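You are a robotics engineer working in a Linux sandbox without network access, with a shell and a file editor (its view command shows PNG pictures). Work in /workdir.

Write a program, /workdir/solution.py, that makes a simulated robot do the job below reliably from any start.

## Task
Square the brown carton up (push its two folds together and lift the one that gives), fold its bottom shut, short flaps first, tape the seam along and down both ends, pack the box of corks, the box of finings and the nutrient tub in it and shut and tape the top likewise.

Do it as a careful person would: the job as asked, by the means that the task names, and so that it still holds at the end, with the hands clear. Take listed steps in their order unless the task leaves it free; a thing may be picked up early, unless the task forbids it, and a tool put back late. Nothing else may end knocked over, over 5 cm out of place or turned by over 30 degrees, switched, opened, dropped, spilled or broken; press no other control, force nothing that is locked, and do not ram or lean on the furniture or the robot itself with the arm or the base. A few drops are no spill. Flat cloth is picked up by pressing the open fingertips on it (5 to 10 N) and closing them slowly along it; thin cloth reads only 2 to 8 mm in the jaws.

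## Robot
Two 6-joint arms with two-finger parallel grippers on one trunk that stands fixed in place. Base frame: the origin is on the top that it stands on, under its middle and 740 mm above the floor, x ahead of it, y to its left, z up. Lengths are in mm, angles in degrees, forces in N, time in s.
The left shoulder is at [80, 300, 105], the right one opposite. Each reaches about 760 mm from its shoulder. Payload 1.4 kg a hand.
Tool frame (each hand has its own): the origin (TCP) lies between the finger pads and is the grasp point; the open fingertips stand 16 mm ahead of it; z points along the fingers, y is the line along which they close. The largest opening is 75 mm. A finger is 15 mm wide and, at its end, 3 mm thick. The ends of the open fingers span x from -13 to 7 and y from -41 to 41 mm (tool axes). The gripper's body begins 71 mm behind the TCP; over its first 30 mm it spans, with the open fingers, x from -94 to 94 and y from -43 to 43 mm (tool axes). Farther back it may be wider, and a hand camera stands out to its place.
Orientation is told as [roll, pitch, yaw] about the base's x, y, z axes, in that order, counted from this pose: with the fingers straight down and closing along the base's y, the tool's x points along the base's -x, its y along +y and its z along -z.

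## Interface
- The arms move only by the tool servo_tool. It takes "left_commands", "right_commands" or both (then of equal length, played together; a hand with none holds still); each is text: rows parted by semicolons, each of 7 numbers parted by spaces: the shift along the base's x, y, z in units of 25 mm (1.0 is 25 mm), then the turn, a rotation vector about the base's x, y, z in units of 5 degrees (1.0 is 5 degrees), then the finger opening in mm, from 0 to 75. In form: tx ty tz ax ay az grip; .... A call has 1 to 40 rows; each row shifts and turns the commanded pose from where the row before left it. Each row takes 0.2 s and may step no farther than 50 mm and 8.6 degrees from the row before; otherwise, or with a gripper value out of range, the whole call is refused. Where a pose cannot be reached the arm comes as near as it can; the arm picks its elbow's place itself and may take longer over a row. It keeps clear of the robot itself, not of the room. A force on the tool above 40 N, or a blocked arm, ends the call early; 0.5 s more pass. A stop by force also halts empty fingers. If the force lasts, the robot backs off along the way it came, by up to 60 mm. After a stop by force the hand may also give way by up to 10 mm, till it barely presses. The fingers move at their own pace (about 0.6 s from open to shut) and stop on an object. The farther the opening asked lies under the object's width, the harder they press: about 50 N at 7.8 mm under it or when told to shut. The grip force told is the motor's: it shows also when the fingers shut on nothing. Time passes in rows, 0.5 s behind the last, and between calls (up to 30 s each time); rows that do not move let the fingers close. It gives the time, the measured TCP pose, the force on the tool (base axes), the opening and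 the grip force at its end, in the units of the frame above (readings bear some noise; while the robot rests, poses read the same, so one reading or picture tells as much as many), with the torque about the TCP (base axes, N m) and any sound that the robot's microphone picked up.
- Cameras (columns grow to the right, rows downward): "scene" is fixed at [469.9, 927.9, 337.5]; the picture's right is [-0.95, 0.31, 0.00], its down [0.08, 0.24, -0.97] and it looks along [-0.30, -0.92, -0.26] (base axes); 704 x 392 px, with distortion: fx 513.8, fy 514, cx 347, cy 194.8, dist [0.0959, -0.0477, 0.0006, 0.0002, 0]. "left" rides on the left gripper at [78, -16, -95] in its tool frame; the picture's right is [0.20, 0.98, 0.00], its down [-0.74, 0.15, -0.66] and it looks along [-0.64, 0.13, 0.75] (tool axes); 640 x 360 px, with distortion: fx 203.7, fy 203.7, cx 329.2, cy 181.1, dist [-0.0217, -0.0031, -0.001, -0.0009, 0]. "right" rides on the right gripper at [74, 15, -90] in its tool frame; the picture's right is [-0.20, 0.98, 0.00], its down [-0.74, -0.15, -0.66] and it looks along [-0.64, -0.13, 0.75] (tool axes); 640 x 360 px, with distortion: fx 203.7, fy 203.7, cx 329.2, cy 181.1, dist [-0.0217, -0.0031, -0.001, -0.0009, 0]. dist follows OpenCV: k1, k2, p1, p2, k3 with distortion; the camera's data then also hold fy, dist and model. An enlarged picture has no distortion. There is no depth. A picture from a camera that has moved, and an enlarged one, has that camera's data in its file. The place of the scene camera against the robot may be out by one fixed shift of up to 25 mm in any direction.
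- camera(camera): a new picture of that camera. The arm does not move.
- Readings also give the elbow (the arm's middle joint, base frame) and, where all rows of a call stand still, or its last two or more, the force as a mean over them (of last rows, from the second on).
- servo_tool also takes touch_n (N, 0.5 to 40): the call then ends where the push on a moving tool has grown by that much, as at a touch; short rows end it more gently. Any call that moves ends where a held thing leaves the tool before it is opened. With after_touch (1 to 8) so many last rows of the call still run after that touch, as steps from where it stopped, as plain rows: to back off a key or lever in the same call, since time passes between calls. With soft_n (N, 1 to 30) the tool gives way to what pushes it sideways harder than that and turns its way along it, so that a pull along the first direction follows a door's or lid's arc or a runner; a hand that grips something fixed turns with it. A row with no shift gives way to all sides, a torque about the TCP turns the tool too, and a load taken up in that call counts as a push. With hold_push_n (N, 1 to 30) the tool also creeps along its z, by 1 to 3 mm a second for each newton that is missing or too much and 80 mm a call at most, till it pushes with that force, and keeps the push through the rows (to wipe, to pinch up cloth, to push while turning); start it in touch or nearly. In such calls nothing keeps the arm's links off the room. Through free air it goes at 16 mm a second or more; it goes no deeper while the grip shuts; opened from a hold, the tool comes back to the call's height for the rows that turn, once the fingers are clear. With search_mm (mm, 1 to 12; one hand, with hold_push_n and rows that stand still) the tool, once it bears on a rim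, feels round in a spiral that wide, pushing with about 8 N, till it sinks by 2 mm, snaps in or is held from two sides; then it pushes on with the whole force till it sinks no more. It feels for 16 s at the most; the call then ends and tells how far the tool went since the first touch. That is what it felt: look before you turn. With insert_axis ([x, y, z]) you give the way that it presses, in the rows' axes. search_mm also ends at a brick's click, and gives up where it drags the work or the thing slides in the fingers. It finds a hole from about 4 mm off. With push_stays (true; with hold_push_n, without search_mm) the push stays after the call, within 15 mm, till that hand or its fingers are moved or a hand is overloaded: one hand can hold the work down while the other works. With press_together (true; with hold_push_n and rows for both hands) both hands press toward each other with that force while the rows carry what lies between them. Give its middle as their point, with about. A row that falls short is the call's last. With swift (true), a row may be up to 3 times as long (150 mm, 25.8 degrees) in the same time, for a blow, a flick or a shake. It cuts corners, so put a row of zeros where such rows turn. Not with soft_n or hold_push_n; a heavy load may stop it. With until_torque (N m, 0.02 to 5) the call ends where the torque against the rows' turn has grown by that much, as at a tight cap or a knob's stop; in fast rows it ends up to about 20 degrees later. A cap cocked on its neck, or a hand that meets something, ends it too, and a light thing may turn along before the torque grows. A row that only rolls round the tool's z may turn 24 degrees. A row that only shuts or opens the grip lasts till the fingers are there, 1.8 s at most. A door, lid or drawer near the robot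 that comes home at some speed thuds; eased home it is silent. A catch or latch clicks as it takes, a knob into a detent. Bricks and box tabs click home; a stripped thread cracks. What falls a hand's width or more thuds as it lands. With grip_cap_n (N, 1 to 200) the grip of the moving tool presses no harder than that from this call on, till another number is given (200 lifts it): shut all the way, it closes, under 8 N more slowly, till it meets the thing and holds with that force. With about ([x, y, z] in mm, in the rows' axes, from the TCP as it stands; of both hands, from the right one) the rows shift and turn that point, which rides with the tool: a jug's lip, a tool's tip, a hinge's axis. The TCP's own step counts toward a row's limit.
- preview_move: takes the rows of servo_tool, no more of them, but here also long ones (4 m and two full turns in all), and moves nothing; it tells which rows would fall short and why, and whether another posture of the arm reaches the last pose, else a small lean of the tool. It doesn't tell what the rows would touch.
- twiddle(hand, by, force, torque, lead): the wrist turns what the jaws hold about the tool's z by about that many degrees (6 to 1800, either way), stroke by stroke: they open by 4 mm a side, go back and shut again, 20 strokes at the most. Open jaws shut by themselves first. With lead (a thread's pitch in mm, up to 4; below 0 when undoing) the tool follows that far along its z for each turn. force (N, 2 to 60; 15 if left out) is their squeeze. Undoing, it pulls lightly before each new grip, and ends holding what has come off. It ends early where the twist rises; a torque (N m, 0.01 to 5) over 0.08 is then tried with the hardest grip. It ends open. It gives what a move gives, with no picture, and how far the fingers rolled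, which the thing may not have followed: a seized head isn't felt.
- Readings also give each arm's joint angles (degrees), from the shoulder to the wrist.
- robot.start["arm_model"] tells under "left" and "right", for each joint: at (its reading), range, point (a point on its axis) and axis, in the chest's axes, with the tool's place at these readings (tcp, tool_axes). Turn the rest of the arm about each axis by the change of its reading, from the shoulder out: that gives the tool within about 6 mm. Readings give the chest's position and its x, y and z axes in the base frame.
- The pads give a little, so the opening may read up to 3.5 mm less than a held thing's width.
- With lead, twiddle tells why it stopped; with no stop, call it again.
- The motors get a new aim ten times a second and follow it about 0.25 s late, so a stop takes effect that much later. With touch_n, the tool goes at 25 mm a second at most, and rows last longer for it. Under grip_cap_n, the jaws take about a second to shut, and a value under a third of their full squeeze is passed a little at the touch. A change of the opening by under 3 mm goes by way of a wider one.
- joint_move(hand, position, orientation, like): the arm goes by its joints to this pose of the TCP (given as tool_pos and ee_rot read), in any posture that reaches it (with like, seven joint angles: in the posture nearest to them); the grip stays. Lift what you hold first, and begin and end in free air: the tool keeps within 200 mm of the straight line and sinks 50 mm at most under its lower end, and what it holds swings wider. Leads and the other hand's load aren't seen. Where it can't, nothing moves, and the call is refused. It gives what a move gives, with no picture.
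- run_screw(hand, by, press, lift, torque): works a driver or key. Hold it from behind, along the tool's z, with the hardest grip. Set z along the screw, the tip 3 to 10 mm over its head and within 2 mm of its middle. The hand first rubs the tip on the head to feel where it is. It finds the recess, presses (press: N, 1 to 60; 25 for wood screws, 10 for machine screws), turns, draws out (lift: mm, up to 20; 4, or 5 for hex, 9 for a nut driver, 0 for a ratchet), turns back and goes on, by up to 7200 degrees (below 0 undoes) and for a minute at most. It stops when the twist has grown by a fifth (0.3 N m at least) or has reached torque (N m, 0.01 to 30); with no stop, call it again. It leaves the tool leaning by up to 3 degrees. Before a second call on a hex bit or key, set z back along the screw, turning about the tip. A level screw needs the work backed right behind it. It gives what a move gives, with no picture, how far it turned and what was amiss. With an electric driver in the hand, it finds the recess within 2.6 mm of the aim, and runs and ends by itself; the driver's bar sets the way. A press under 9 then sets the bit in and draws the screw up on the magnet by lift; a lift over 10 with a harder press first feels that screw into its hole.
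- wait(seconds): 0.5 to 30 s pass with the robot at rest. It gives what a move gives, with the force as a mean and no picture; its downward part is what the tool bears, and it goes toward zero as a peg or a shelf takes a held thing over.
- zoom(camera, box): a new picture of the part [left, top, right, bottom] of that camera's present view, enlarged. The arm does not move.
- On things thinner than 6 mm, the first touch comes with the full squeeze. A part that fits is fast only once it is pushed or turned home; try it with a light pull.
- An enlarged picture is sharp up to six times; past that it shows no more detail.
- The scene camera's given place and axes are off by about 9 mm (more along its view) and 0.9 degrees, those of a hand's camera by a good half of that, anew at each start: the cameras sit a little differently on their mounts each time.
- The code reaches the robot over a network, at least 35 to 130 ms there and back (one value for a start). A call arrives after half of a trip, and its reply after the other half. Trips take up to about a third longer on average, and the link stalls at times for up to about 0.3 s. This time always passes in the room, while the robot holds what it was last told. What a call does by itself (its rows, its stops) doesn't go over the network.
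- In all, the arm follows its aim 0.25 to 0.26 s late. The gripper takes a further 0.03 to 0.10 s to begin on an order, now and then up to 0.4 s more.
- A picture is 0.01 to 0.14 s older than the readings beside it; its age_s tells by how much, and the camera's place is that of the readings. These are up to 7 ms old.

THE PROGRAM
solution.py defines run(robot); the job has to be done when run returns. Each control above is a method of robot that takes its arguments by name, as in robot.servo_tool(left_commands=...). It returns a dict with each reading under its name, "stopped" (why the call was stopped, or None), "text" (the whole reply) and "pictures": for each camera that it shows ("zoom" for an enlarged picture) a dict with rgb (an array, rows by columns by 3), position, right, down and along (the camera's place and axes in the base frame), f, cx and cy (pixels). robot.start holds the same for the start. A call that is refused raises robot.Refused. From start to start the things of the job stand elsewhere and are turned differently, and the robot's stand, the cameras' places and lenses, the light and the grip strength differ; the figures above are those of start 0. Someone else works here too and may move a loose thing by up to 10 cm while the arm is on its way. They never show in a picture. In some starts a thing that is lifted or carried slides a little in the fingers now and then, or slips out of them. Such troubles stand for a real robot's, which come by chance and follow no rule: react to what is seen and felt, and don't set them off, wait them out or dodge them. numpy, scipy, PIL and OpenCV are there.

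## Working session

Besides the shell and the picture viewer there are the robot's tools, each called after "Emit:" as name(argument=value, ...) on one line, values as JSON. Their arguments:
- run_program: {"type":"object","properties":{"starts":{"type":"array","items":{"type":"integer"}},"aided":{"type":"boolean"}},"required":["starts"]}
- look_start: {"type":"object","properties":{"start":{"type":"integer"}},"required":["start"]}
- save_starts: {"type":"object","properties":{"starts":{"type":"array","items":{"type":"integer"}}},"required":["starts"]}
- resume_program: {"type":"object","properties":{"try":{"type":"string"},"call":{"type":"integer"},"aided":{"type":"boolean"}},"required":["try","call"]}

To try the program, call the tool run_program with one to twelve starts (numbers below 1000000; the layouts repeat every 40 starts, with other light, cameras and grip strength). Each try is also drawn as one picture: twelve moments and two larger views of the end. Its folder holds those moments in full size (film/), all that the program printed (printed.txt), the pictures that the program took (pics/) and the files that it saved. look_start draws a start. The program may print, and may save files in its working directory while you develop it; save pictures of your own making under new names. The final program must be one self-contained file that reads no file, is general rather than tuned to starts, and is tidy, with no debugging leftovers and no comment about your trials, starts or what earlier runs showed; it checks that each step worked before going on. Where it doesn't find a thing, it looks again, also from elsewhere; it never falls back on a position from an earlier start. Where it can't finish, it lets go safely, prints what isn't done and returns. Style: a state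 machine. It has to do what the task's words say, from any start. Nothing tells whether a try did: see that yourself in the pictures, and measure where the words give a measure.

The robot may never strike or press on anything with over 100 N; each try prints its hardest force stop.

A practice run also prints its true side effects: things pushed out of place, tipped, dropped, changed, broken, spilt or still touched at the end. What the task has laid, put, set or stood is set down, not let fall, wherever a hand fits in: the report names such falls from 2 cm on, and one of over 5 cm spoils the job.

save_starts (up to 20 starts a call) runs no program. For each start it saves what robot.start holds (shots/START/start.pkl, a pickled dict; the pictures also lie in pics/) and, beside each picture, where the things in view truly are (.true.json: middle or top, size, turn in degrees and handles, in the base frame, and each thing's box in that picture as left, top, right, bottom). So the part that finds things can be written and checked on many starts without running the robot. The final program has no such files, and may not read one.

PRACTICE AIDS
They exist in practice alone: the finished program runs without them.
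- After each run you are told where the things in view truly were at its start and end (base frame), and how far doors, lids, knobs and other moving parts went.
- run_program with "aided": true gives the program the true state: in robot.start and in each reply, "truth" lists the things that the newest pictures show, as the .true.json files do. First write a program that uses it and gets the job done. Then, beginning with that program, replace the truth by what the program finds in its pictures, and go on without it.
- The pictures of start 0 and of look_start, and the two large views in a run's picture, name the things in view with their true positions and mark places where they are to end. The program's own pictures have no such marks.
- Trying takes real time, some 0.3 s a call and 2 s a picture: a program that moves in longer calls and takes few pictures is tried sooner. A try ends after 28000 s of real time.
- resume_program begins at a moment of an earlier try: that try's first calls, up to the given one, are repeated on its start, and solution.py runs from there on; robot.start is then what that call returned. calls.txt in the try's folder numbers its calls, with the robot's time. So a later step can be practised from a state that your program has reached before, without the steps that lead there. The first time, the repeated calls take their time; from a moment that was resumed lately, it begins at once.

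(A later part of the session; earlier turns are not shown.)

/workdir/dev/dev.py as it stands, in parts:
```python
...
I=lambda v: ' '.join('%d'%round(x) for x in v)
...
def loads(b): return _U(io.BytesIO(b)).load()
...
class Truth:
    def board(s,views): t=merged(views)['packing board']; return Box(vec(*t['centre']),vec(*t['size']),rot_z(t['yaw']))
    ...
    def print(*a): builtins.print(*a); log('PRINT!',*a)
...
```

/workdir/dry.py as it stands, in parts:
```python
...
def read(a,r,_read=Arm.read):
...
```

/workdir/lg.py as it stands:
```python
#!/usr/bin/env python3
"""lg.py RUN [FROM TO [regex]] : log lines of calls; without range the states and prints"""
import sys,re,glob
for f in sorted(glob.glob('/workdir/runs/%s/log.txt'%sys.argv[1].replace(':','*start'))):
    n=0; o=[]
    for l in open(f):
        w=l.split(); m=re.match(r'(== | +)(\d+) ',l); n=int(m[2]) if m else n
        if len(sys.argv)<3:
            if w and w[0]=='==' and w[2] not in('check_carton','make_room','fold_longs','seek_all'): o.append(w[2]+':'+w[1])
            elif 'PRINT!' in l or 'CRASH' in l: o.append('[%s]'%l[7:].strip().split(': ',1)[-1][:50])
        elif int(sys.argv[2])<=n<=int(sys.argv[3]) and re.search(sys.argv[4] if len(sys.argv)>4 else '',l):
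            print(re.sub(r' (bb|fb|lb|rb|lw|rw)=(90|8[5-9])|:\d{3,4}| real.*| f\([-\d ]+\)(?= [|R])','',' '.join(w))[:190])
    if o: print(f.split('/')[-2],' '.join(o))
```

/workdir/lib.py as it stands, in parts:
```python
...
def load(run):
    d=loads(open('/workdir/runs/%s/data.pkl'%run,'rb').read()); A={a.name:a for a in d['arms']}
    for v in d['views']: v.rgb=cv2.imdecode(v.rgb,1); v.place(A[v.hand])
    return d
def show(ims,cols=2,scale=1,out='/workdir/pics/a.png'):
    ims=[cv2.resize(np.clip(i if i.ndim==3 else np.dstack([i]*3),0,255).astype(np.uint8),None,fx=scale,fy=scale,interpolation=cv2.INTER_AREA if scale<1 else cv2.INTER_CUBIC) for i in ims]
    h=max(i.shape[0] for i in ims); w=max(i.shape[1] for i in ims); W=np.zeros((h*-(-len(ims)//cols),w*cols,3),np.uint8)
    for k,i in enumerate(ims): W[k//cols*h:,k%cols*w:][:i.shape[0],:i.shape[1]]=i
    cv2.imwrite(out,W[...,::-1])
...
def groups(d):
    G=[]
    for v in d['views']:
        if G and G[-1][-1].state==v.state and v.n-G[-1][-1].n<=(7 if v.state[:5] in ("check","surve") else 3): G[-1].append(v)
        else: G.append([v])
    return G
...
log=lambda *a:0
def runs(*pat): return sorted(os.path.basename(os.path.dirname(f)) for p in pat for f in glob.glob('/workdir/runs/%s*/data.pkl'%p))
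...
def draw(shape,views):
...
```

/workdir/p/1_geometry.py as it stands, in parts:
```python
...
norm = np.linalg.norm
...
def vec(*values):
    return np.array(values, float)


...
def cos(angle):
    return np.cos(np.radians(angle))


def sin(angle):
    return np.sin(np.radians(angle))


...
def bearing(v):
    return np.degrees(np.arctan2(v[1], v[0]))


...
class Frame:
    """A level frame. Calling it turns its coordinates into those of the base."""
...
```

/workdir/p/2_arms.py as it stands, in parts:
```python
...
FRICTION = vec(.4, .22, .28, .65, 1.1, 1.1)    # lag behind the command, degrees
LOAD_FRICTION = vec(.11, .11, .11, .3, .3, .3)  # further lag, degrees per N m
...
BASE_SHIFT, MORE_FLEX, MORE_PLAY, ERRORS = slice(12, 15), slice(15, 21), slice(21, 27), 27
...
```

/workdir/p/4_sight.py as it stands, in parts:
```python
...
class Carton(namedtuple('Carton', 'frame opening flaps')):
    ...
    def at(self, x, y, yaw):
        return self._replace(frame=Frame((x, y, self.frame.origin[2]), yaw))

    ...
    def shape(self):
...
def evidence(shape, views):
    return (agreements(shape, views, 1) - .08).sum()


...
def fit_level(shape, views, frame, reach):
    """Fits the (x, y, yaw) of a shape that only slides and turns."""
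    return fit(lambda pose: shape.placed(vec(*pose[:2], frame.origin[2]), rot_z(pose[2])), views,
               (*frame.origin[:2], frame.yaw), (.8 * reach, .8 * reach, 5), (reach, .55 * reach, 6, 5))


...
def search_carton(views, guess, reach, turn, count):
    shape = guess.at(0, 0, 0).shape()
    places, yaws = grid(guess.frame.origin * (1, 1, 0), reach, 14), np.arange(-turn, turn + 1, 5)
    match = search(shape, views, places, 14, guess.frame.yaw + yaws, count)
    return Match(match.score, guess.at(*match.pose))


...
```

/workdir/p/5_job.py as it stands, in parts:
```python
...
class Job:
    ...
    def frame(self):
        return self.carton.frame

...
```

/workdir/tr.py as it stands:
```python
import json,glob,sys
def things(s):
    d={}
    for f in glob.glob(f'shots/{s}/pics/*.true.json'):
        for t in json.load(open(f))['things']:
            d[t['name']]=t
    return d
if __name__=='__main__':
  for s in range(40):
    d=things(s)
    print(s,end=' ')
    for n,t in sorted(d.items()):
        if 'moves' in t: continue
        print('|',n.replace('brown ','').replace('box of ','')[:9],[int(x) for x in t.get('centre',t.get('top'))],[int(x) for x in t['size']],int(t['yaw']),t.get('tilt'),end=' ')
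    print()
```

```bash
cd /workdir; ./lg.py 061:1054 508 606 | cut -c1-170
```

```text
== 508 hold_shut t=1183
509 hold_shut R(386 58 119) e(-1 -1 -5) r(-1 0 1) w75.0 F(0 0 -13) | bt=88 ft=90 lt=90 rt=90 C(325 52 64) y10
510 hold_shut L(279 146 199) e(2 2 8) r(0 -1 0) w0.0 | bt=88 ft=90 lt=90 rt=90 C(325 52 64) y10 OWN!l 23
== 511 check_shut t=1191
512 inspect L(242 157 302) e(0 1 5) r(0 0 0) w75.0 | bt=88 ft=90 lt=90 rt=90 C(325 52 64) y10 OWN!l 20
515 inspect L(350 184 243) e(-1 0 4) r(-1 1 1) w75.0 | bt=88 ft=90 lt=90 rt=90 C(325 52 64) y10
# find_carton (327 53 115) y10.8 o91 f(91 105 90 96) s0.62 3s
== 517 take_gun t=1204
518 fetch_gun L(356 500 134) e(2 4 4) r(1 0 -1) w75.0 | bt=88 ft=90 lt=90 rt=90 C(325 52 64) y10
PRINT! take_gun: the tape gun does not seem to be where it was
== 521 seek_gun t=1216
523 free_hand L(355 503 137) e(-1 2 3) r(0 0 0) w75.0 | bt=88 ft=90 lt=90 C(325 52 64) y10
524 free_hand L(309 318 214) e(2 -2 4) r(-1 0 0) w75.0 | bt=88 ft=90 lt=90 C(325 52 64) y10
525 inspect L(355 414 174) e(0 3 5) r(0 0 0) w75.0 | bt=88 ft=90 lt=90 C(325 52 64) y10
528 inspect L(301 512 159) e(1 2 -2) r(-1 0 1) w75.0 | bt=88 ft=90 lt=90 C(325 52 64) y10
531 inspect L(241 476 212) e(0 -1 2) r(0 0 0) w75.0 | bt=88 ft=90 lt=90 rt=90 C(325 52 64) y10
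# find_gun (301 477 41) y187.2 s0.67 0s
== 534 check_shut t=1239
535 inspect L(222 172 258) e(-3 0 3) r(0 0 0) w75.0 | bt=88 ft=90 lt=90 rt=90 C(325 52 64) y10
538 inspect L(343 178 242) e(2 1 3) r(0 0 0) w75.0 | bt=88 ft=90 lt=90 rt=90 C(325 52 64) y10
# find_carton (326 53 115) y10.6 o91 f(92 96 91 96) s0.59 2s
== 540 take_gun t=1251
541 fetch_gun L(340 500 134) e(-1 0 4) r(0 1 0) w75.0 | bt=89 ft=90 lt=90 rt=90 C(325 52 64) y10
544 fetch_gun L(338 501 67) e(-2 1 2) r(0 1 -1) w56.1 | bt=89 ft=90 lt=90 rt=90 C(325 52 64) y10
545 settle L(343 500 66) e(3 0 1) r(0 0 0) w56.1 | bt=89 ft=90 lt=90 rt=90 C(325 52 64) y10
546 settle L(341 501 64) e(0 2 -1) r(0 0 -1) w56.1 | bt=89 ft=90 lt=90 rt=90 C(325 52 64) y10
547 fetch_gun L(337 500 19) e(-4 1 -1) r(0 1 -1) w56.1 | bt=89 ft=90 lt=90 rt=90 C(325 52 64) y10
548 fetch_gun L(338 501 18) e(-3 1 -2) r(0 0 -1) w21.9 | bt=89 ft=90 lt=90 rt=90 C(325 52 64) y10
549 fetch_gun L(345 507 119) e(5 7 -1) r(1 -1 -1) w21.9 | bt=89 ft=90 lt=90 rt=90 C(325 52 64) y10
# fit_held_gun 182 29 -9 s0.90 0s
552 take_gun L(183 26 161) e(5 1 3) r(0 -1 0) w21.9 | bt=89 ft=90 lt=90 rt=90 C(325 52 64) y10
== 552 tape_near_end t=1279
553 tape_near_end R(383 61 118) e(-5 2 -6) r(0 0 1) w75.0 F(0 0 -19) | bt=89 ft=90 lt=90 rt=90 C(325 52 64) y10
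554 tape_near_end L(186 28 69) e(2 2 1) r(0 -1 0) w21.9 | bt=89 ft=90 lt=90 rt=90 C(325 52 64) y10
# fit_held_gun 180 30 -10 s0.77 0s
557 tape_near_end L(190 28 64) e(3 1 2) r(0 -1 -1) w21.9 | bt=89 ft=90 lt=90 rt=90 C(325 52 64) y10
558 tape_near_end L(199 30 61) e(1 1 1) r(0 -1 -1) w21.9 | bt=89 ft=90 lt=90 rt=90 C(325 52 64) y10
559 tape_near_end L(204 30 64) e(1 1 3) r(0 -2 -1) w21.9 F(3 1 0) | bt=89 ft=90 lt=90 rt=90 C(325 52 64) y10
560 tape_near_end L(212 30 65) e(8 1 5) r(0 -3 -1) w21.9 F(6 1 0) | bt=89 ft=90 lt=90 rt=90 C(331 53 64) y10
561 tape_near_end L(213 33 74) e(9 3 3) r(1 -2 -1) w21.9 F(6 1 0) | bt=89 ft=90 lt=90 rt=90 C(331 54 64) y11 rip, snap, rip
562 tape_near_end L(213 33 85) e(9 3 -1) r(1 -2 0) w21.9 F(6 1 0) | bt=89 ft=90 lt=90 rt=90 C(331 54 64) y11 rip
563 tape_near_end L(214 33 99) e(9 4 -2) r(1 -2 0) w21.9 F(6 1 0) | bt=89 ft=90 lt=90 rt=90 C(331 54 64) y11 rip
# fit_held_gun 181 30 -10 s0.76 0s
566 tape_near_end L(212 31 108) e(7 3 1) r(1 -1 0) w21.9 F(2 0 0) | bt=89 ft=90 lt=90 rt=90 C(332 54 64) y11
567 tape_near_end L(216 30 122) e(5 1 6) r(0 -2 0) w21.9 F(1 0 0) | bt=89 ft=90 lt=90 rt=90 C(332 54 64) y11
568 tape_near_end L(219 31 128) e(8 0 3) r(0 -2 0) w21.9 | bt=89 ft=90 lt=90 rt=90 C(332 54 64) y11
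569 tape_near_end L(216 32 128) e(9 1 3) r(0 -2 0) w21.9 | bt=89 ft=90 lt=90 rt=90 C(332 54 64) y11
570 tape_near_end L(220 34 131) e(6 2 1) r(0 -2 0) w21.9 | bt=89 ft=90 lt=90 rt=90 C(332 54 64) y11
571 tape_near_end L(229 34 133) e(5 1 2) r(0 -2 0) w21.9 | bt=89 ft=90 lt=90 rt=90 C(332 54 64) y11
== 571 tape_seam t=1303
572 tape_seam L(230 33 129) e(4 -1 4) r(0 -2 -1) w21.9 F(0 0 -3) | bt=90 ft=90 lt=90 rt=90 C(332 54 64) y11 rip
573 tape_seam L(231 35 128) e(1 -1 4) r(0 -2 -1) w21.9 F(0 0 -7) | bt=90 ft=90 lt=90 rt=90 C(332 54 64) y11
574 tape_seam L(240 39 128) e(-3 0 4) r(0 -1 -2) w21.9 F(0 0 -8) | bt=90 ft=90 lt=90 rt=90 C(332 54 64) y11
575 tape_seam L(251 42 128) e(-8 1 3) r(0 0 -2) w21.9 F(0 0 -8) | bt=90 ft=90 lt=90 rt=90 C(332 54 64) y11 rip
576 tape_seam L(261 41 129) e(-1 2 2) r(1 0 -1) w21.9 F(0 0 -4) | bt=90 ft=90 lt=90 rt=90 C(332 54 64) y11 rip
577 tape_seam R(402 55 143) e(0 0 -1) r(0 0 0) w75.0 | bt=90 ft=90 lt=90 rt=90 C(332 54 64) y11
578 tape_seam R(372 -1 117) e(-1 -1 -2) r(-1 1 -1) w60.0 F(0 0 -14) | bt=90 ft=90 lt=90 rt=90 C(332 54 64) y11
579 tape_seam L(267 42 128) e(-9 0 1) r(0 1 -2) w21.9 F(0 0 -8) | bt=90 ft=90 lt=90 rt=90 C(332 54 64) y11
580 tape_seam L(289 49 128) e(-17 2 2) r(0 3 -2) w21.9 F(0 0 -8) | bt=90 ft=90 lt=90 rt=90 C(332 54 64) y11 rip NEAR!0
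581 tape_seam L(318 52 128) e(-19 1 1) r(0 3 -2) w21.9 F(0 0 -8) | bt=90 ft=90 lt=90 rt=90 C(332 54 64) y10 rip NEAR!-6
582 tape_seam L(349 57 128) e(-17 1 1) r(0 3 -2) w21.9 F(0 0 -8) | bt=90 ft=90 lt=90 rt=90 C(332 54 64) y10 rip NEAR!-6
583 tape_seam L(378 62 128) e(-13 1 1) r(0 2 -2) w21.9 F(0 0 -8) | bt=90 ft=90 lt=90 rt=90 C(332 54 64) y10 rip, rip
584 tape_seam L(402 66 128) e(-11 0 1) r(0 2 -2) w21.9 F(0 0 -8) | bt=90 ft=90 lt=90 rt=90 C(332 54 64) y10 rip
585 tape_seam L(423 71 127) e(-13 0 1) r(0 2 -2) w21.9 F(0 0 -8) | bt=90 ft=90 lt=90 rt=90 C(332 54 64) y10 rip
# fit_held_gun 182 29 -9 s0.86 0s
588 tape_seam L(436 74 128) e(-7 1 1) r(0 1 -2) w21.9 F(0 0 -7) | bt=90 ft=90 lt=90 rt=90 C(332 54 64) y10 rip
589 tape_seam L(438 73 130) e(0 2 0) r(0 -1 -1) w21.9 | bt=90 ft=90 lt=90 rt=90 C(332 54 64) y10
== 589 tape_far_end t=1339
590 tape_far_end R(369 -1 112) e(-4 -1 -8) r(-1 2 -1) w60.0 F(0 0 -20) | bt=90 ft=90 lt=90 rt=90 C(332 54 64) y10
591 tape_far_end L(454 75 129) e(1 1 0) r(0 -1 -1) w21.9 | bt=90 ft=90 lt=90 rt=90 C(332 54 64) y10
592 tape_far_end L(462 77 121) e(0 1 2) r(0 -1 -1) w21.9 | bt=90 ft=90 lt=90 rt=90 C(332 54 64) y10
593 tape_far_end L(457 78 106) e(-2 1 1) r(0 1 -1) w21.9 | bt=90 ft=90 lt=90 rt=90 C(332 54 64) y10
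594 tape_far_end L(453 77 100) e(-1 1 -4) r(0 1 -1) w21.9 F(-3 -1 0) | bt=90 ft=90 lt=90 rt=90 C(332 54 64) y10
595 tape_far_end L(450 76 105) e(-4 0 -2) r(0 1 -1) w21.9 F(-7 -1 0) | bt=90 ft=90 lt=90 rt=90 C(332 54 64) y11 rip
596 tape_far_end L(450 76 95) e(-4 0 2) r(0 0 -1) w21.9 F(-7 -1 0) | bt=90 ft=90 lt=90 rt=90 C(332 54 64) y11 rip
597 tape_far_end L(449 76 81) e(-5 0 5) r(0 1 -1) w21.9 F(-7 -1 0) | bt=90 ft=90 lt=90 rt=90 C(331 54 64) y11
598 tape_far_end L(448 76 67) e(-5 0 6) r(0 1 -1) w21.9 F(-7 -1 0) | bt=90 ft=90 lt=90 rt=90 C(331 54 64) y11 rip, snap, rip
599 tape_far_end L(448 76 56) e(-5 0 7) r(0 2 -1) w21.9 F(-7 -1 0) | bt=90 ft=90 lt=90 rt=90 C(331 54 64) y10 rip
600 tape_far_end L(447 75 49) e(-6 -1 -1) r(0 2 -1) w21.9 F(-7 -1 0) | bt=90 ft=90 lt=90 rt=90 C(330 54 64) y11
601 tape_far_end L(446 74 52) e(-7 -2 -2) r(0 2 -1) w21.9 F(-7 -1 0) | bt=90 ft=90 lt=90 rt=90 C(330 54 64) y11
602 tape_far_end L(446 74 59) e(-7 -3 3) r(0 3 1) w21.9 F(-7 -1 0) | bt=90 ft=90 lt=90 rt=90 C(329 53 64) y10 snap
603 tape_far_end L(456 78 56) e(0 0 0) r(0 1 1) w21.9 | bt=90 ft=90 lt=90 rt=90 C(329 53 64) y11
604 tape_far_end L(489 103 161) e(7 1 5) r(0 -2 0) w21.9 | bt=90 ft=90 lt=90 rt=90 C(329 53 64) y11
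== 605 return_gun t=1364
606 return_gun R(372 -93 158) e(2 1 -1) r(0 0 0) w60.0 | bt=90 ft=90 lt=90 rt=90 C(329 53 64) y11
# fit_held_gun 182 30 -9 s0.88 0s
```

```bash
cd /workdir; ./lg.py 061:1047 343 403 'find_carton|fit_held|tape_|PRINT' | cut -c1-130;  ./lg.py 061:1047 552 566 | cut -c1-200
```

```text
# find_carton (318 51 189) y12.3 o89 f(89 105 89 96) s0.48 3s
# fit_held_gun 182 29 -9 s0.84 0s
== 358 tape_near_end t=813
359 tape_near_end R(378 60 193) e(-5 1 -6) r(-1 1 1) w75.0 F(0 0 -19) | ft=1 C(316 49 138) y11
360 tape_near_end L(179 25 137) e(2 4 -5) r(1 -1 -1) w21.8 | ft=1 C(316 49 138) y11
# fit_held_gun 181 31 -11 s0.75 0s
363 tape_near_end L(185 24 135) e(4 3 -1) r(1 -1 -1) w21.8 | ft=1 C(316 49 138) y11
364 tape_near_end L(185 23 135) e(6 4 -2) r(1 -1 0) w21.8 | ft=1 C(316 49 138) y11
365 tape_near_end L(183 22 135) e(7 3 -2) r(1 -1 0) w21.8 | ft=1 C(316 49 138) y11
366 tape_near_end L(188 24 136) e(1 4 -2) r(1 -1 -1) w21.8 | ft=1 C(316 49 138) y11
367 tape_near_end L(192 23 136) e(-3 1 -2) r(1 -1 -2) w21.8 F(3 1 0) | C(316 49 138) y11
368 tape_near_end L(209 22 141) e(14 0 3) r(0 -4 -1) w21.8 F(6 1 0) | C(328 49 138) y13
369 tape_near_end L(213 28 150) e(19 3 1) r(0 -4 0) w21.8 F(6 1 0) | C(332 51 138) y13 rip
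370 tape_near_end L(214 28 166) e(20 3 4) r(0 -4 0) w21.8 F(6 1 0) | C(332 51 138) y13 rip
371 tape_near_end L(215 28 175) e(20 3 2) r(0 -4 0) w21.8 F(6 1 0) | C(333 51 138) y13
# fit_held_gun 182 30 -11 s0.75 0s
374 tape_near_end L(212 28 180) e(18 3 2) r(0 -4 0) w21.8 F(2 0 0) | C(333 51 138) y13
375 tape_near_end L(213 31 186) e(5 2 -2) r(1 -1 -1) w21.8 F(1 0 0) | C(333 51 138) y13
376 tape_near_end L(215 30 203) e(5 2 -1) r(0 -2 -1) w21.8 | C(333 51 138) y13
377 tape_near_end L(222 32 206) e(4 3 -1) r(1 -1 -1) w21.8 | C(333 51 138) y13
378 tape_near_end L(230 30 209) e(4 1 1) r(0 -1 -1) w21.8 | C(333 51 138) y13
== 378 tape_seam t=841
379 tape_seam L(236 30 206) e(8 -1 5) r(0 -3 -1) w21.8 F(0 0 -3) | C(333 51 138) y13 rip
380 tape_seam L(238 33 204) e(9 0 3) r(0 -3 -1) w21.8 F(0 0 -7) | C(333 51 138) y13
381 tape_seam L(241 33 205) e(3 -2 4) r(0 -2 -1) w21.8 F(0 0 -8) | C(333 51 138) y13
382 tape_seam L(254 37 204) e(1 -2 4) r(0 -1 -1) w21.8 F(0 0 -8) | C(333 51 138) y13 rip
383 tape_seam L(262 40 205) e(0 -1 4) r(0 0 0) w21.8 F(0 0 -4) | C(334 51 138) y13
384 tape_seam R(403 58 220) e(1 1 2) r(0 -1 1) w75.0 | C(334 51 138) y13 rip
385 tape_seam R(372 3 192) e(-3 1 -1) r(0 2 -1) w60.3 F(0 0 -14) | C(334 51 138) y13
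386 tape_seam L(270 43 204) e(-5 -2 3) r(0 1 -1) w21.8 F(0 0 -8) | C(334 51 138) y13
387 tape_seam L(293 48 204) e(-10 -1 3) r(0 2 -1) w21.8 F(0 0 -8) | C(334 51 138) y13 rip NEAR!3
388 tape_seam L(321 52 204) e(-11 -2 3) r(0 2 -1) w21.8 F(0 0 -8) | C(334 51 138) y13 rip NEAR!-2
389 tape_seam L(350 58 204) e(-9 -1 3) r(0 1 -1) w21.8 F(0 0 -8) | C(334 51 138) y13 rip NEAR!-2
390 tape_seam L(378 63 203) e(-4 -2 2) r(0 0 -1) w21.8 F(0 0 -8) | C(334 52 138) y13 rip, rip
391 tape_seam L(395 68 203) e(-9 -3 2) r(0 2 -1) w21.8 F(0 0 -8) | C(334 52 138) y13 rip
392 tape_seam L(419 75 203) e(-12 -1 2) r(0 3 -2) w21.8 F(0 0 -8) | C(334 52 138) y13 rip
# fit_held_gun 182 28 -9 s0.84 0s
395 tape_seam L(428 76 205) e(-12 -1 4) r(0 3 -1) w21.8 F(0 0 -7) | C(334 52 138) y13
396 tape_seam L(435 76 207) e(-2 1 3) r(0 0 -1) w21.8 | C(334 52 138) y13
== 396 tape_far_end t=878
397 tape_far_end R(372 3 188) e(-2 1 -6) r(-1 3 -1) w60.3 F(0 0 -20) | C(334 52 138) y13
398 tape_far_end L(452 79 193) e(0 0 -10) r(0 1 -1) w21.8 | C(334 52 138) y13
399 tape_far_end L(453 81 186) e(1 1 -23) r(0 5 -1) w21.8 | C(334 52 138) y13
400 tape_far_end L(465 81 206) e(13 2 -13) r(0 0 1) w21.8 | C(334 52 138) y13 rip
401 tape_far_end L(444 81 231) e(1 2 14) r(0 -4 0) w21.8 | C(334 52 138) y13
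PRINT! tape_far_end: the roller of the tape gun does not follow the carton
553 tape_seam L(452 84 205) e(-6 -2 4) r(0 1 -1) w21.8 F(0 0 -7) | C(350 53 138) y15 rip
554 tape_seam L(451 84 205) e(-3 -2 4) r(0 1 0) w21.8 F(0 0 -7) | C(350 53 138) y15
555 tape_seam L(451 85 207) e(0 0 3) r(0 0 -1) w21.8 | C(350 53 138) y15
== 555 tape_far_end t=1228
556 tape_far_end R(387 5 188) e(-5 -2 -5) r(0 3 0) w60.3 F(0 0 -20) | C(350 53 138) y15
557 tape_far_end L(469 89 195) e(2 0 -8) r(0 -1 -1) w21.8 | C(350 53 138) y15
558 tape_far_end L(465 90 216) e(-1 1 8) r(0 -3 -1) w21.8 | C(350 53 138) y15
559 tape_far_end L(463 85 216) e(-4 -2 15) r(-1 -1 -1) w21.8 | C(350 53 138) y15
560 tape_far_end L(457 86 216) e(-12 -3 23) r(-1 2 -1) w21.8 | C(350 53 138) y15
561 tape_far_end L(490 95 164) e(6 2 -11) r(0 0 1) w21.8 | C(350 53 138) y15
>> left hand out of reach, approached as far as the arm can: row 1 (row 1: the arm is stretched; short by 11.0 mm and 0.0 degrees)
565 take_stock R(385 5 188) e(-8 -2 -5) r(0 2 0) w60.3 F(0 0 -20) | C(350 53 138) y15
565 tape_far_end L(492 97 158) e(3 2 -11) r(0 0 0) w21.8 | C(350 53 138) y15
PRINT! tape_far_end: a move ended early (out of reach)
== 566 recover t=1242
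```

```bash
cd /workdir; cat > t.py <<'E'
exec(open('lib.py').read())
for run in ('061_start1047','061_start1051','061_start1054'):
    d=loads(open('/workdir/runs/%s/data.pkl'%run,'rb').read()); n=0
    print(run, d['arms'][0].errors[:6], d['arms'][0].errors[BASE_SHIFT])
    for t in d['track']:
        if t[1]=='left' and t[0].startswith('tape_far'):
            n+=1
            if n<9: print(t[0][-3:],'q',t[2],'meas-q',t[3]-t[2],'aim-q',t[7]-t[2],'dr',I(t[4]),'F',I(t[5]))
E
python3 t.py
```

```text
061_start1047 [-0.2  0.1 -0.1 -4.9 -0.5 -4.8] [-15.5   7.2   6.3]
874 q [ -3.8  51.9 -58.2   9.8 -73.2 -51.2] meas-q [-0.3  3.2 -4.   3.2 -0.8  1. ] aim-q [ 0.4  0.5 -2.1  0.1 -1.4 -2.8] dr 1 1 -1 1 -1 -1 F 0 0 0
874 q [ -3.8  53.2 -62.   12.3 -73.3 -51.2] meas-q [-0.1  6.2 -5.9  5.2 -0.8  0.7] aim-q [ 0.4  0.5 -2.1  0.1 -1.4 -2.8] dr 1 1 -1 1 -1 -1 F 0 0 0
874 q [ -4.   54.9 -69.2  17.9 -73.1 -49.2] meas-q [ 0.6  2.6 -1.8 -1.8  0.5 -0.5] aim-q [ 0.1  0.5 -2.   0.  -0.5 -0.4] dr 0 1 -1 1 0 1 F 0 0 0
874 q [ -3.9  49.7 -57.4  11.3 -73.1 -51.2] meas-q [ 0.2 -1.9 -0.8 -0.4  0.1  0.5] aim-q [ 0.2 -3.1  0.  -2.1 -0.7 -2.8] dr 0 -1 1 -1 0 -1 F 0 0 0
874 q [ -2.9  54.8 -68.7  17.4 -71.9 -45.2] meas-q [-0.2  0.5  0.3 -0.  -0.6  1.4] aim-q [ 0.4  0.5 -2.1 -0.1 -1.4 -0.3] dr 1 1 -1 1 -1 1 F 0 0 0
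874 q [ -3.2  52.8 -67.4  18.1 -71.6 -43.2] meas-q [-0.1  0.6 -4.1  1.9 -0.9  1. ] aim-q [-0.  -3.2  0.  -0.2 -0.1 -0.2] dr 0 -1 1 1 0 1 F 0 0 0
874 q [ -3.   55.2 -68.1  16.4 -71.8 -46.2] meas-q [-0.1  1.1 -4.7  0.2 -0.6 -2.6] aim-q [ 0.3  0.5 -2.1 -2.3 -1.  -2.7] dr 1 1 -1 -1 -1 -1 F 0 0 0
874 q [ -2.7  56.  -67.1  14.6 -72.1 -47.2] meas-q [-0.1  2.2 -7.3  2.6 -0.6 -4.5] aim-q [ 0.4  0.5  0.  -2.3 -1.4 -2.7] dr 1 1 1 -1 -1 -1 F 0 0 0
061_start1051 [ 0.3 -0.2 -0.2 -4.4 -1.4 -0.5] [-13.4   4.7   3.7]
874 q [ -3.7  56.6 -69.4  16.2 -72.6 -53.5] meas-q [-0.1 -0.6  2.8 -1.8 -1.  -0. ] aim-q [ 0.4  0.5 -2.   0.1 -1.4 -2.8] dr 1 1 -1 1 -1 -1 F 0 0 0
875 q [ -4.   54.2 -67.1  16.4 -72.3 -47.5] meas-q [ 0.   0.2 -0.2 -0.3 -0.7  0.5] aim-q [-0.1 -3.2  0.  -0.1  0.2 -0.3] dr 0 -1 1 1 0 1 F 0 0 0
876 q [ -3.5  57.7 -65.1  10.8 -72.8 -55.5] meas-q [ 0.2 -0.8  2.6 -3.4  0.1  0.8] aim-q [ 0.4  0.5 -0.3 -2.1 -1.4 -2.9] dr 1 1 1 -1 -1 -1 F 0 0 0
876 q [ -3.5  54.5 -59.6   8.5 -72.8 -55.5] meas-q [ 0.4 -1.9  3.5 -5.9  0.5  0.9] aim-q [ 0.4 -3.2  0.  -2.1 -1.2 -2.9] dr 1 -1 1 -1 -1 -1 F 0 0 0
876 q [ -3.6  51.1 -53.2   5.5 -72.7 -55.5] meas-q [ 0.5 -0.2  2.  -3.6  0.3  0.7] aim-q [ 0.2 -3.2  0.  -2.1 -0.8 -2.9] dr 1 -1 1 -1 -1 -1 F 0 0 0
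876 q [ -3.7  51.4 -54.3   6.4 -72.6 -55.5] meas-q [ 0.6 -0.1  2.1 -3.9  0.3  0.7] aim-q [ 0.1 -1.2 -2.1  0.1 -0.5 -2.9] dr 0 0 -1 1 0 -1 F 0 0 0
877 q [ -3.9  48.4 -49.3   4.3 -72.4 -55.5] meas-q [ 0.3 -0.2  1.2 -3.6  0.9  1.4] aim-q [-1.1 -3.4  0.2  0.6 -2.1 -5.5] dr -1 -1 1 -1 1 -1 F -3 -1 0
879 q [ -3.7  49.  -50.1   4.5 -72.7 -55.5] meas-q [ 0.1 -0.3  0.4 -3.1  0.7  0.8] aim-q [-1.5  0.1 -1.6  5.2 -7.8 -9.4] dr 0 1 -1 0 0 -1 F -7 -2 0
061_start1054 [-0.3 -0.2  0.   2.5  0.8  1.1] [14.4 -1.3 -0.3]
874 q [ -3.5  41.1 -40.4  -4.6 -76.2 -57.1] meas-q [ 0.   0.5 -1.4  0.7 -0.5  0.5] aim-q [ 0.4  0.5 -2.1  0.2 -0.9 -2.8] dr 1 1 -1 1 -1 -1 F 0 0 0
875 q [ -3.2  43.1 -41.4  -5.5 -76.5 -57.1] meas-q [ 0.   0.5 -2.3  0.7 -0.6  0.4] aim-q [ 0.4  0.5 -2.1 -1.9 -0.9 -2.8] dr 1 1 -1 -1 -1 -1 F 0 0 0
876 q [ -3.3  41.3 -34.9 -10.2 -76.5 -57.1] meas-q [ 0.2  0.6 -1.3  0.1 -0.3  0.5] aim-q [ 0.3 -3.   0.1 -1.9 -0.7 -2.8] dr 1 -1 1 -1 -1 -1 F 0 0 0
877 q [ -3.5  39.1 -31.7 -11.3 -76.3 -57.1] meas-q [ 0.1  0.6 -0.8 -2.  -0.3  0.5] aim-q [-0.6 -3.2  0.3  0.8 -2.7 -5.6] dr 0 -1 1 -1 0 -1 F -3 -1 0
879 q [ -3.2  40.3 -34.1 -10.  -76.6 -57.1] meas-q [ 0.1  0.5 -1.5 -1.2 -0.9 -1.1] aim-q [ -0.9   0.1  -1.4   6.4  -8.2 -10. ] dr 1 1 -1 1 -1 -1 F -7 -1 0
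879 q [ -3.3  40.  -29.5 -14.3 -76.4 -57.1] meas-q [ 0.2  1.1  0.1 -4.3 -1.  -3.5] aim-q [ -1.2  -2.2   0.7   4.9  -7.5 -10. ] dr 0 0 1 -1 0 -1 F -7 -1 0
879 q [ -3.4  39.9 -26.6 -17.2 -76.4 -57.1] meas-q [ 0.3  1.2 -1.1 -0.3 -1.  -1.1] aim-q [ -1.3  -2.3   0.8   4.9  -7.3 -10. ] dr 0 0 1 -1 0 -1 F -7 -1 0
879 q [ -3.5  40.1 -24.1 -19.9 -76.3 -57.1] meas-q [ 0.4  1.2  0.2 -2.2 -1.  -1.9] aim-q [ -1.6  -0.8   0.8   4.9  -6.6 -10. ] dr 0 0 1 -1 0 -1 F -7 -1 0
```

```bash
cd /workdir; cat > t.py <<'E'
exec(open('lib.py').read())
import re
for run in runs('060','061'):
    d=loads(open('/workdir/runs/%s/data.pkl'%run,'rb').read())
    job=loads(d['states'][min(k for k in d['states'] if k>130)])[0]
    L=open('runs/%s/log.txt'%run).read().split('== '); o=[]
    for b in L:
        if re.match(r'\d+ tape_(near|far)',b):
            C=re.findall(r'C\((-?\d+) (-?\d+) \d+\) y(-?\d+)',b); C=np.array(C,int); o.append(b.split()[1][5]+('%s>'%I(C[0]) if 'near' in b[:20] else ' ')+I(C[-1]-C[0]))
    print(run[-4:], I(d['arms'][0].errors[BASE_SHIFT]),'|',I(d['arms'][1].errors[BASE_SHIFT]),'| board',I(job.board.centre[:2]),'%d'%bearing(job.board.R[:,0]),'|',', '.join(o[:4]))
from tr import things
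print([ (int(things(s)['packing board']['centre'][0]),int(things(s)['packing board']['yaw']%180)) for s in range(40) if 'packing board' in things(s)])
E
python3 t.py
```

```text
1001 16 0 0 | 4 -2 2 | board 305 201 89 | n315 52 9>12 -1 3, f -3 -1 1
1003 17 5 4 | 21 5 -1 | board 326 2 90 | n319 54 10>13 2 2, f -3 -1 1
1005 11 -2 1 | -6 2 1 | board 326 219 89 | n316 54 11>6 -2 3, f -3 -1 0
1015 -2 -1 5 | 11 -6 1 | board 334 161 89 | n320 54 10>18 1 2, f -3 1 1, n324 66 11>1 0 0, n325 55 6>12 1 0
1040 -2 1 3 | 14 3 1 | board 306 207 87 | n318 51 11>16 2 2, f -3 -1 0
1047 -15 7 6 | 14 4 1 | board 332 144 87 | n316 49 11>17 2 2, f 0 0 0, n334 52 13>15 0 2, f 0 0 0
1049 8 1 3 | 19 -1 0 | board 331 183 89 | 
1051 -13 5 4 | 11 5 -2 | board 332 53 88 | n320 48 11>22 0 4, f -4 0 0
1054 14 -1 0 | 12 0 0 | board 325 162 91 | n316 53 10>13 -1 2, f -3 0 1, n325 52 10>7 2 1, f -3 -1 1
1056 7 -1 3 | 0 4 5 | board 338 151 87 | n317 55 10>13 2 2, f -2 0 0, n330 56 12>11 3 0, f -2 -1 0
1075 3 1 6 | 24 6 1 | board 338 244 87 | n316 49 10>13 2 2, f -2 0 0, n328 46 9>13 1 2, f -2 0 0
1079 8 -4 4 | 6 -3 4 | board 304 222 87 | n318 53 10>14 0 2, f -3 0 0, n326 50 10>8 1 1, f -2 -1 1
[(306, 88), (303, 90), (336, 89), (328, 91), (334, 88), (323, 89), (330, 88), (331, 87), (315, 87), (330, 89), (321, 89), (329, 89), (333, 92), (339, 90), (323, 91), (335, 89), (337, 88), (315, 89), (327, 92), (331, 91), (338, 90), (339, 89), (333, 88), (339, 88), (311, 89), (333, 91), (331, 88), (329, 89), (327, 89), (315, 90), (334, 91), (326, 90), (327, 91), (320, 90), (295, 89), (338, 88), (319, 91), (333, 91), (305, 88)]
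```

```bash
cd /workdir; cat > t.py <<'E'
exec(open('lib.py').read())
np.set_printoptions(precision=2)
TR={}
for run in runs('060','061'):
    d=loads(open('/workdir/runs/%s/data.pkl'%run,'rb').read()); TR[run]=d['track']
    o=[]
    for arm in ('left','right'):
        T=[t for t in d['track'] if t[1]==arm and t[0].split(':')[0] in ('roam','inspect') and not t[6]]
        e=np.array([t[2]-t[3] for t in T]); dr=np.array([t[4] for t in T]); lag=FRICTION+LOAD_FRICTION*np.abs(np.array([t[8] for t in T]))
        x=dr*lag; a=(e*x).sum(0)/(x*x).sum(0); r=e-a*x
        o.append('%s a=%s sd=%s'%(arm[0],I(100*a),I(100*r.std(0))))
    print(run[-4:],' | '.join(o))
pickle.dump(TR,open('/tmp/tr.pkl','wb'))
E
python3 t.py
```

```text
1001 l a=-24 19 -11 -24 -19 -80 sd=36 47 67 74 20 66 | r a=15 -19 -14 -39 -19 -15 sd=14 35 28 49 25 53
1003 l a=14 -16 -26 -44 -19 -42 sd=24 30 32 52 24 60 | r a=3 -7 -2 -19 -8 -11 sd=25 44 47 72 20 69
1005 l a=-10 7 -11 -27 -5 -65 sd=42 56 54 79 25 89 | r a=-14 -14 -5 -21 -22 -35 sd=20 34 35 44 21 39
1015 l a=19 -17 -18 -42 -25 -58 sd=22 34 46 50 21 47 | r a=-5 -8 -21 -11 -23 -45 sd=15 27 37 38 20 27
1040 l a=0 -27 -9 -20 -5 -56 sd=31 30 30 49 28 62 | r a=-17 2 -16 -29 -26 -43 sd=28 30 32 39 18 43
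1047 l a=-11 -17 -11 -14 -15 -54 sd=27 29 36 125 26 67 | r a=12 -5 -18 -13 -15 -42 sd=21 28 45 40 22 34
1049 l a=1 -4 -23 -7 -10 -64 sd=28 24 31 33 18 33 | r a=-128 42 48 7 -16 -48 sd=161 135 172 138 48 194
1051 l a=-11 -8 -13 -28 -14 -65 sd=29 33 35 55 27 49 | r a=28 -26 -22 -44 -31 -38 sd=41 62 94 89 29 63
1054 l a=-6 -4 -19 -62 -14 -54 sd=32 33 47 69 25 63 | r a=-16 -5 -9 -25 -26 -42 sd=14 25 44 38 26 27
1056 l a=22 -16 -20 -19 -12 -78 sd=28 34 40 59 33 57 | r a=-1 -5 -8 -31 -20 -42 sd=23 24 26 36 19 40
1075 l a=15 1 -13 -21 -12 -72 sd=20 37 43 53 17 40 | r a=8 6 -7 -16 -16 -33 sd=16 20 28 55 20 29
1079 l a=-17 -1 -11 -23 -21 -59 sd=22 24 31 47 27 41 | r a=1 -11 -14 -28 -22 -31 sd=16 30 37 35 19 29
```

```bash
cd /workdir; cat > t.py <<'E'
exec(open('lib.py').read())
TR=pickle.load(open('/tmp/tr.pkl','rb'))
A=[t for r in TR.values() for t in r]
def reg(name,T):
    e=np.array([t[2]-t[3] for t in T]); dr=np.array([t[4] for t in T]); lag=FRICTION+LOAD_FRICTION*np.abs(np.array([t[8] for t in T])); x=dr*lag
    c=np.array([np.polyfit(x[:,j],e[:,j],1) for j in range(6)]); r=e-c[:,0]*x-c[:,1]
    print('%-14s'%name,len(T),'a',I(100*c[:,0]),'| b',I(100*c[:,1]),'| sd',I(100*r.std(0)),'| lag',I(100*lag.mean(0)))
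for s,arm in (('tape_near_end','left'),('tape_far_end','left'),('fetch_gun','left'),('pick','right'),('settle','right'),('settle','left'),('pack','right'),('set_aside','right'),('inspect','left'),('inspect','right')):
    reg(s+arm[0],[t for t in A if t[0].startswith(s) and t[1]==arm and not t[5].any()])
T=[t for t in A if t[0].startswith('tape_far') and t[1]=='left' and not t[5].any()]
for lo,hi in ((-80,-60),(-60,-50),(-50,-40),(-40,0)): reg('far %d'%lo,[t for t in T if lo<t[2][2]<=hi])
E
python3 t.py
```

```text
tape_near_endl 118 a 38 20 -5 8 -17 -80 | b -12 -34 25 2 26 -61 | sd 37 29 44 62 49 30 | lag 40 41 100 110 110 110
tape_far_endl  90 a -7 -19 -15 -23 -60 -39 | b 4 -51 85 -7 -18 -57 | sd 20 101 182 163 42 89 | lag 40 153 97 102 111 110
fetch_gunl     101 a -20 -8 -33 19 -45 -54 | b 4 -14 30 8 -9 9 | sd 14 37 65 66 25 25 | lag 40 130 88 74 110 110
pickr          852 a -30 -17 -7 22 -51 -59 | b 3 32 -41 35 1 1 | sd 29 74 63 56 24 39 | lag 40 80 84 69 110 110
settler        278 a 10 29 30 -16 -26 -22 | b 0 19 -30 42 -2 3 | sd 23 67 67 30 20 32 | lag 40 79 84 69 110 110
settlel        39 a -19 8 21 -7 -22 -29 | b 1 -13 2 9 1 5 | sd 10 25 36 44 19 35 | lag 40 121 90 86 112 110
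packr          98 a 1 -12 -10 -30 -41 -44 | b 6 -4 -26 17 13 1 | sd 20 69 96 70 34 27 | lag 40 125 88 86 112 110
set_asider     557 a -20 0 -6 30 -56 -64 | b 7 62 -76 40 3 2 | sd 37 90 77 54 24 48 | lag 40 77 83 68 110 110
inspectl       532 a -8 -7 -16 -36 -18 -58 | b 16 0 0 27 -13 26 | sd 35 46 66 83 27 71 | lag 40 67 88 79 121 110
inspectr       621 a -25 -10 -7 -28 -22 -41 | b 8 0 -13 -9 15 17 | sd 82 85 85 73 31 100 | lag 40 75 88 82 118 110
far -80        11 a 22 -42 14 -19 3 -86 | b -8 -102 194 -41 42 2 | sd 21 183 327 230 46 156 | lag 40 166 94 103 111 110
far -60        10 a 170 -105 -200 -123 -118 -23 | b -71 -39 34 89 -73 -74 | sd 16 71 231 253 39 45 | lag 40 162 96 103 111 110
far -50        21 a 86 0 36 35 37 -8 | b -37 -66 138 -2 92 -29 | sd 12 51 119 105 21 70 | lag 40 156 97 102 111 110
far -40        47 a -41 3 -8 -16 -83 -39 | b 21 -39 51 -21 -45 -66 | sd 17 53 102 117 40 69 | lag 40 147 98 102 111 110
```

```bash
cd /workdir; ./lg.py 061:1051 449 476 'find_|bare|fold_|PRINT' | cut -c1-170; grep -h -A12 '== .* check_tape' runs/06[01]*/log.txt | grep find_carton | sed 's/.*o[0-9]* f//; s/ s0.*//' | sort | uniq -c | sort -k2 | tr -s ' ' | tr '\n' ' '; ./lg.py 061:1051 221 227 | cut -c1-170
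```

```text
# find_carton (343 50 189) y16.1 o87 f(105 1 105 105) s0.37 5s
# bare_spots 2 s0.37 0s
# find_carton (343 51 189) y15.6 o88 f(7 106 98 106) s0.38 5s
# bare_spots 2 s0.38 0s
PRINT! The bottom lacks tape at 2 spots.
== 469 fold_longs t=1006
== 469 fold_bottom_longs t=1006
470 fold_bottom_longs R(433 -60 253) e(4 0 -3) r(0 0 -1) w59.9 | C(338 48 139) y15
471 fold_bottom_longs L(361 79 238) e(-2 -5 -1) r(0 0 -1) w0.0 | C(338 48 139) y15
475 fold_bottom_longs L(366 77 214) e(1 0 -1) r(0 0 0) w0.0 R(369 25 225) e(-16 7 -20) r(-1 5 2) w59.9 F(-1 4 -4) | C(338 48 139) y15
PRINT! fold_bottom_longs: the long flaps catch on the short ones
 1 (-1 104 92 94)  1 (0 96 101 91)  1 (1 106 96 101)  1 (1 3 96 104)  1 (100 0 105 105)  1 (100 0 106 105)  1 (100 1 105 105)  1 (100 105 96 106)  1 (101 0 104 105)  1 (101 6 106 105)  1 (101 90 82 90)  1 (101 91 82 87)  1 (102 -2 -2 102)  1 (102 0 104 105)  1 (102 0 106 105)  1 (102 4 103 105)  1 (103 0 103 105)  1 (103 92 78 90)  1 (104 105 109 105)  1 (105 1 105 105)  1 (14 102 92 93)  1 (24 90 86 94)  1 (26 105 98 102)  1 (27 103 96 106)  1 (7 106 98 106)  1 (71 93 75 93)  1 (72 96 75 87)  1 (73 96 77 96)  1 (80 90 82 105)  1 (89 96 77 96)  1 (93 102 87 102)  1 (96 102 96 105)  1 (99 105 99 105) == 221 stand_up t=424
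222 stand_up R(308 -322 208) e(1 -2 -2) r(-1 0 0) w74.7 | C(356 -22 14) y24
223 stand_up L(484 69 169) e(0 -1 1) r(0 1 0) w44.0 | C(356 -22 14) y24
# carton_stays False s0.37 0s
PRINT! stand_up: the carton does not seem to be where it was
== 227 recover t=441
```

```bash
cd /workdir; cat > t.py <<'E'
exec(open('lib.py').read())
for run in ('061_start1047','061_start1051','061_start1054','061_start1056','061_start1079'):
    d=load(run)
    for G in groups(d):
        if G[0].state!='stand_up': continue
        job=loads(d['states'][max(k for k in d['states'] if k<G[0].n)])[0]; carton=job.carton; views=G
        x, y, _ = carton.frame.origin
        here = fit_level(carton.at(0, 0, 0).shape(), views, Frame((x, y, 0), carton.frame.yaw), 10)
        rival = search_carton(views, carton, 112, 15, 4).pose
        print(run[-4:],G[0].n,I([x,y,carton.frame.yaw,carton.opening]),'here %.2f'%here.score,I(here.pose),'ev',[int(evidence(carton.at(*here.pose).shape(),[v])) for v in views],'rival',I([*rival.frame.origin[:2],rival.frame.yaw]),[int(evidence(rival.shape(),[v])) for v in views])
        if run[-4:]=='1047' and G[0].n<210: show(draw(carton.shape(),views),2,.8)
E
python3 t.py
```

```text
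1047 198 341 -27 28 91 here 0.33 341 -25 28 ev [18, 66] rival 426 12 36 [41, 107]
1047 266 341 -26 27 91 here 0.30 341 -25 28 ev [15, 66] rival 394 -11 36 [15, 102]
1051 225 360 -20 24 90 here 0.27 357 -22 24 ev [13, 64] rival 388 -28 34 [25, 90]
1051 293 358 -21 24 90 here 0.29 356 -23 24 ev [14, 66] rival 356 -23 24 [15, 65]
1054 219 344 -32 24 91 here 0.35 345 -30 24 ev [19, 66] rival 345 -30 24 [19, 66]
1056 198 349 -20 28 91 here 0.37 349 -19 28 ev [15, 82] rival 349 -19 28 [15, 82]
1079 200 343 -15 22 91 here 0.35 343 -13 23 ev [17, 81] rival 343 -13 23 [17, 81]
```

View /workdir/pics/a.png

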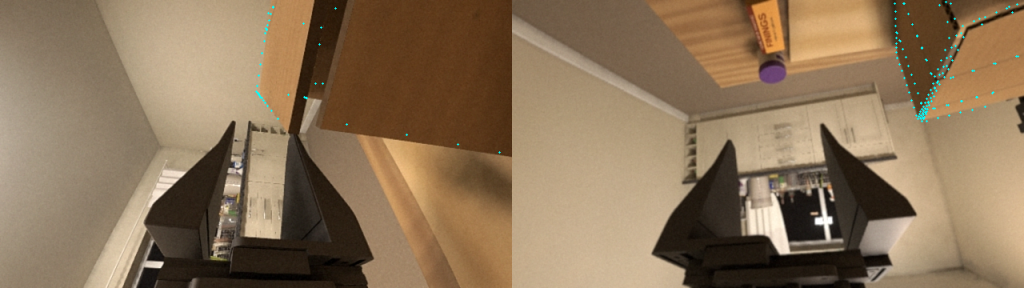

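```bash
cd /workdir; cat > t.py <<'E'
exec(open('lib.py').read())
import collections
S=collections.defaultdict(lambda:([],[])); rng=np.random.default_rng(0)
for run in ('061_start1047','061_start1051','061_start1054','061_start1056','061_start1079','061_start1075'):
    d=load(run); L=open('runs/%s/log.txt'%run).read().split('\n'); ns=[]
    for i,l in enumerate(L):
        if 'carton_stays' in l: ns.append(int(L[i-1].split()[0]))
    for n in ns[:11]:
        views=[v for v in d['views'] if n<v.n<=n+3]
        carton=loads(d['states'][n])[0].carton; x,y,_=carton.frame.origin; sh=carton.at(0,0,0).shape()
        S[views[0].state][0].append(fit_level(sh,views,Frame((x,y,0),carton.frame.yaw),10).score)
        for k in range(8):
            a=rng.uniform(0,360); r=rng.uniform(25,100)
            S[views[0].state][1].append(fit_level(sh,views,Frame((x+r*cos(a),y+r*sin(a),0),carton.frame.yaw),10).score)
for k,(a,b) in S.items(): print(k,'true',I(100*np.sort(a)),'| moved',I(100*np.percentile(b,(50,75,90,100))))
E
python3 t.py
```

```text
drag true 21 25 28 30 32 33 37 37 | moved 12 17 20 35
square_up true 27 30 31 31 34 35 | moved 10 15 19 27
stand_up true 27 29 30 33 35 35 37 39 | moved 8 13 18 26
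fold_bottom_shorts true 36 39 39 39 41 45 | moved 11 20 25 39
slide_carton true 29 31 33 35 39 41 | moved 5 11 15 21
fold_bottom_longs true 27 28 28 32 32 33 33 34 35 35 42 44 48 | moved 12 17 21 27
turn_over true 31 33 38 39 | moved 5 9 14 18
pack true 31 32 33 33 34 35 36 36 37 37 38 42 | moved 7 11 18 26
fold_top_shorts true 25 26 | moved 7 11 19 28
```

```bash
cd /workdir; cat > moves.py <<'E'
# moves.py GLOB : things that moved while no hand held them, by the views' truth
exec(open('lib.py').read())
for run in runs(*sys.argv[1:]):
    d=loads(open('/workdir/runs/%s/data.pkl'%run,'rb').read()); o=[]
    for name in ['red tape gun']:
        last=None
        for v in d['views']:
            t=v.truth.get(name)
            if not t or t['centre'][2]>50: continue
            p=vec(*t['centre'][:2],t['yaw'])
            if last is None or norm((p-last)[:2])>2: o.append('%d:%s(%s)'%(v.n,v.state[:7],I(p))); last=p
    print(run[-4:],' '.join(o[:7]))
E
python3 moves.py 060 061
```

```text
1001 3:survey(300 514 -175) 394:pack(296 517 -175)
1003 3:survey(321 313 -174) 128:shift_g(378 402 -174)
1005 3:survey(324 531 -176) 388:pack(318 533 -176)
1015 3:survey(334 474 -176) 389:pack(333 478 -176) 586:seek_al(347 483 -177) 717:check_g(335 478 -176)
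1040 3:survey(314 518 -177) 393:pack(299 522 -177)
1047 3:survey(342 453 -178) 426:seek_al(340 455 -178) 590:seek_al(339 457 -178)
1049 3:survey(332 495 -176)
1051 3:survey(329 363 -176) 155:shift_g(381 439 179) 463:check_t(380 446 -176)
1054 3:survey(312 475 -174) 402:pack(300 478 -174) 628:check_g(316 478 -174)
1056 3:survey(346 463 -177) 383:pack(348 468 -178) 584:check_g(350 465 -177)
1075 3:survey(345 556 -177) 402:pack(344 559 -178)
1079 3:survey(314 535 -177) 389:pack(312 541 -178) 592:check_g(302 539 -178)
```

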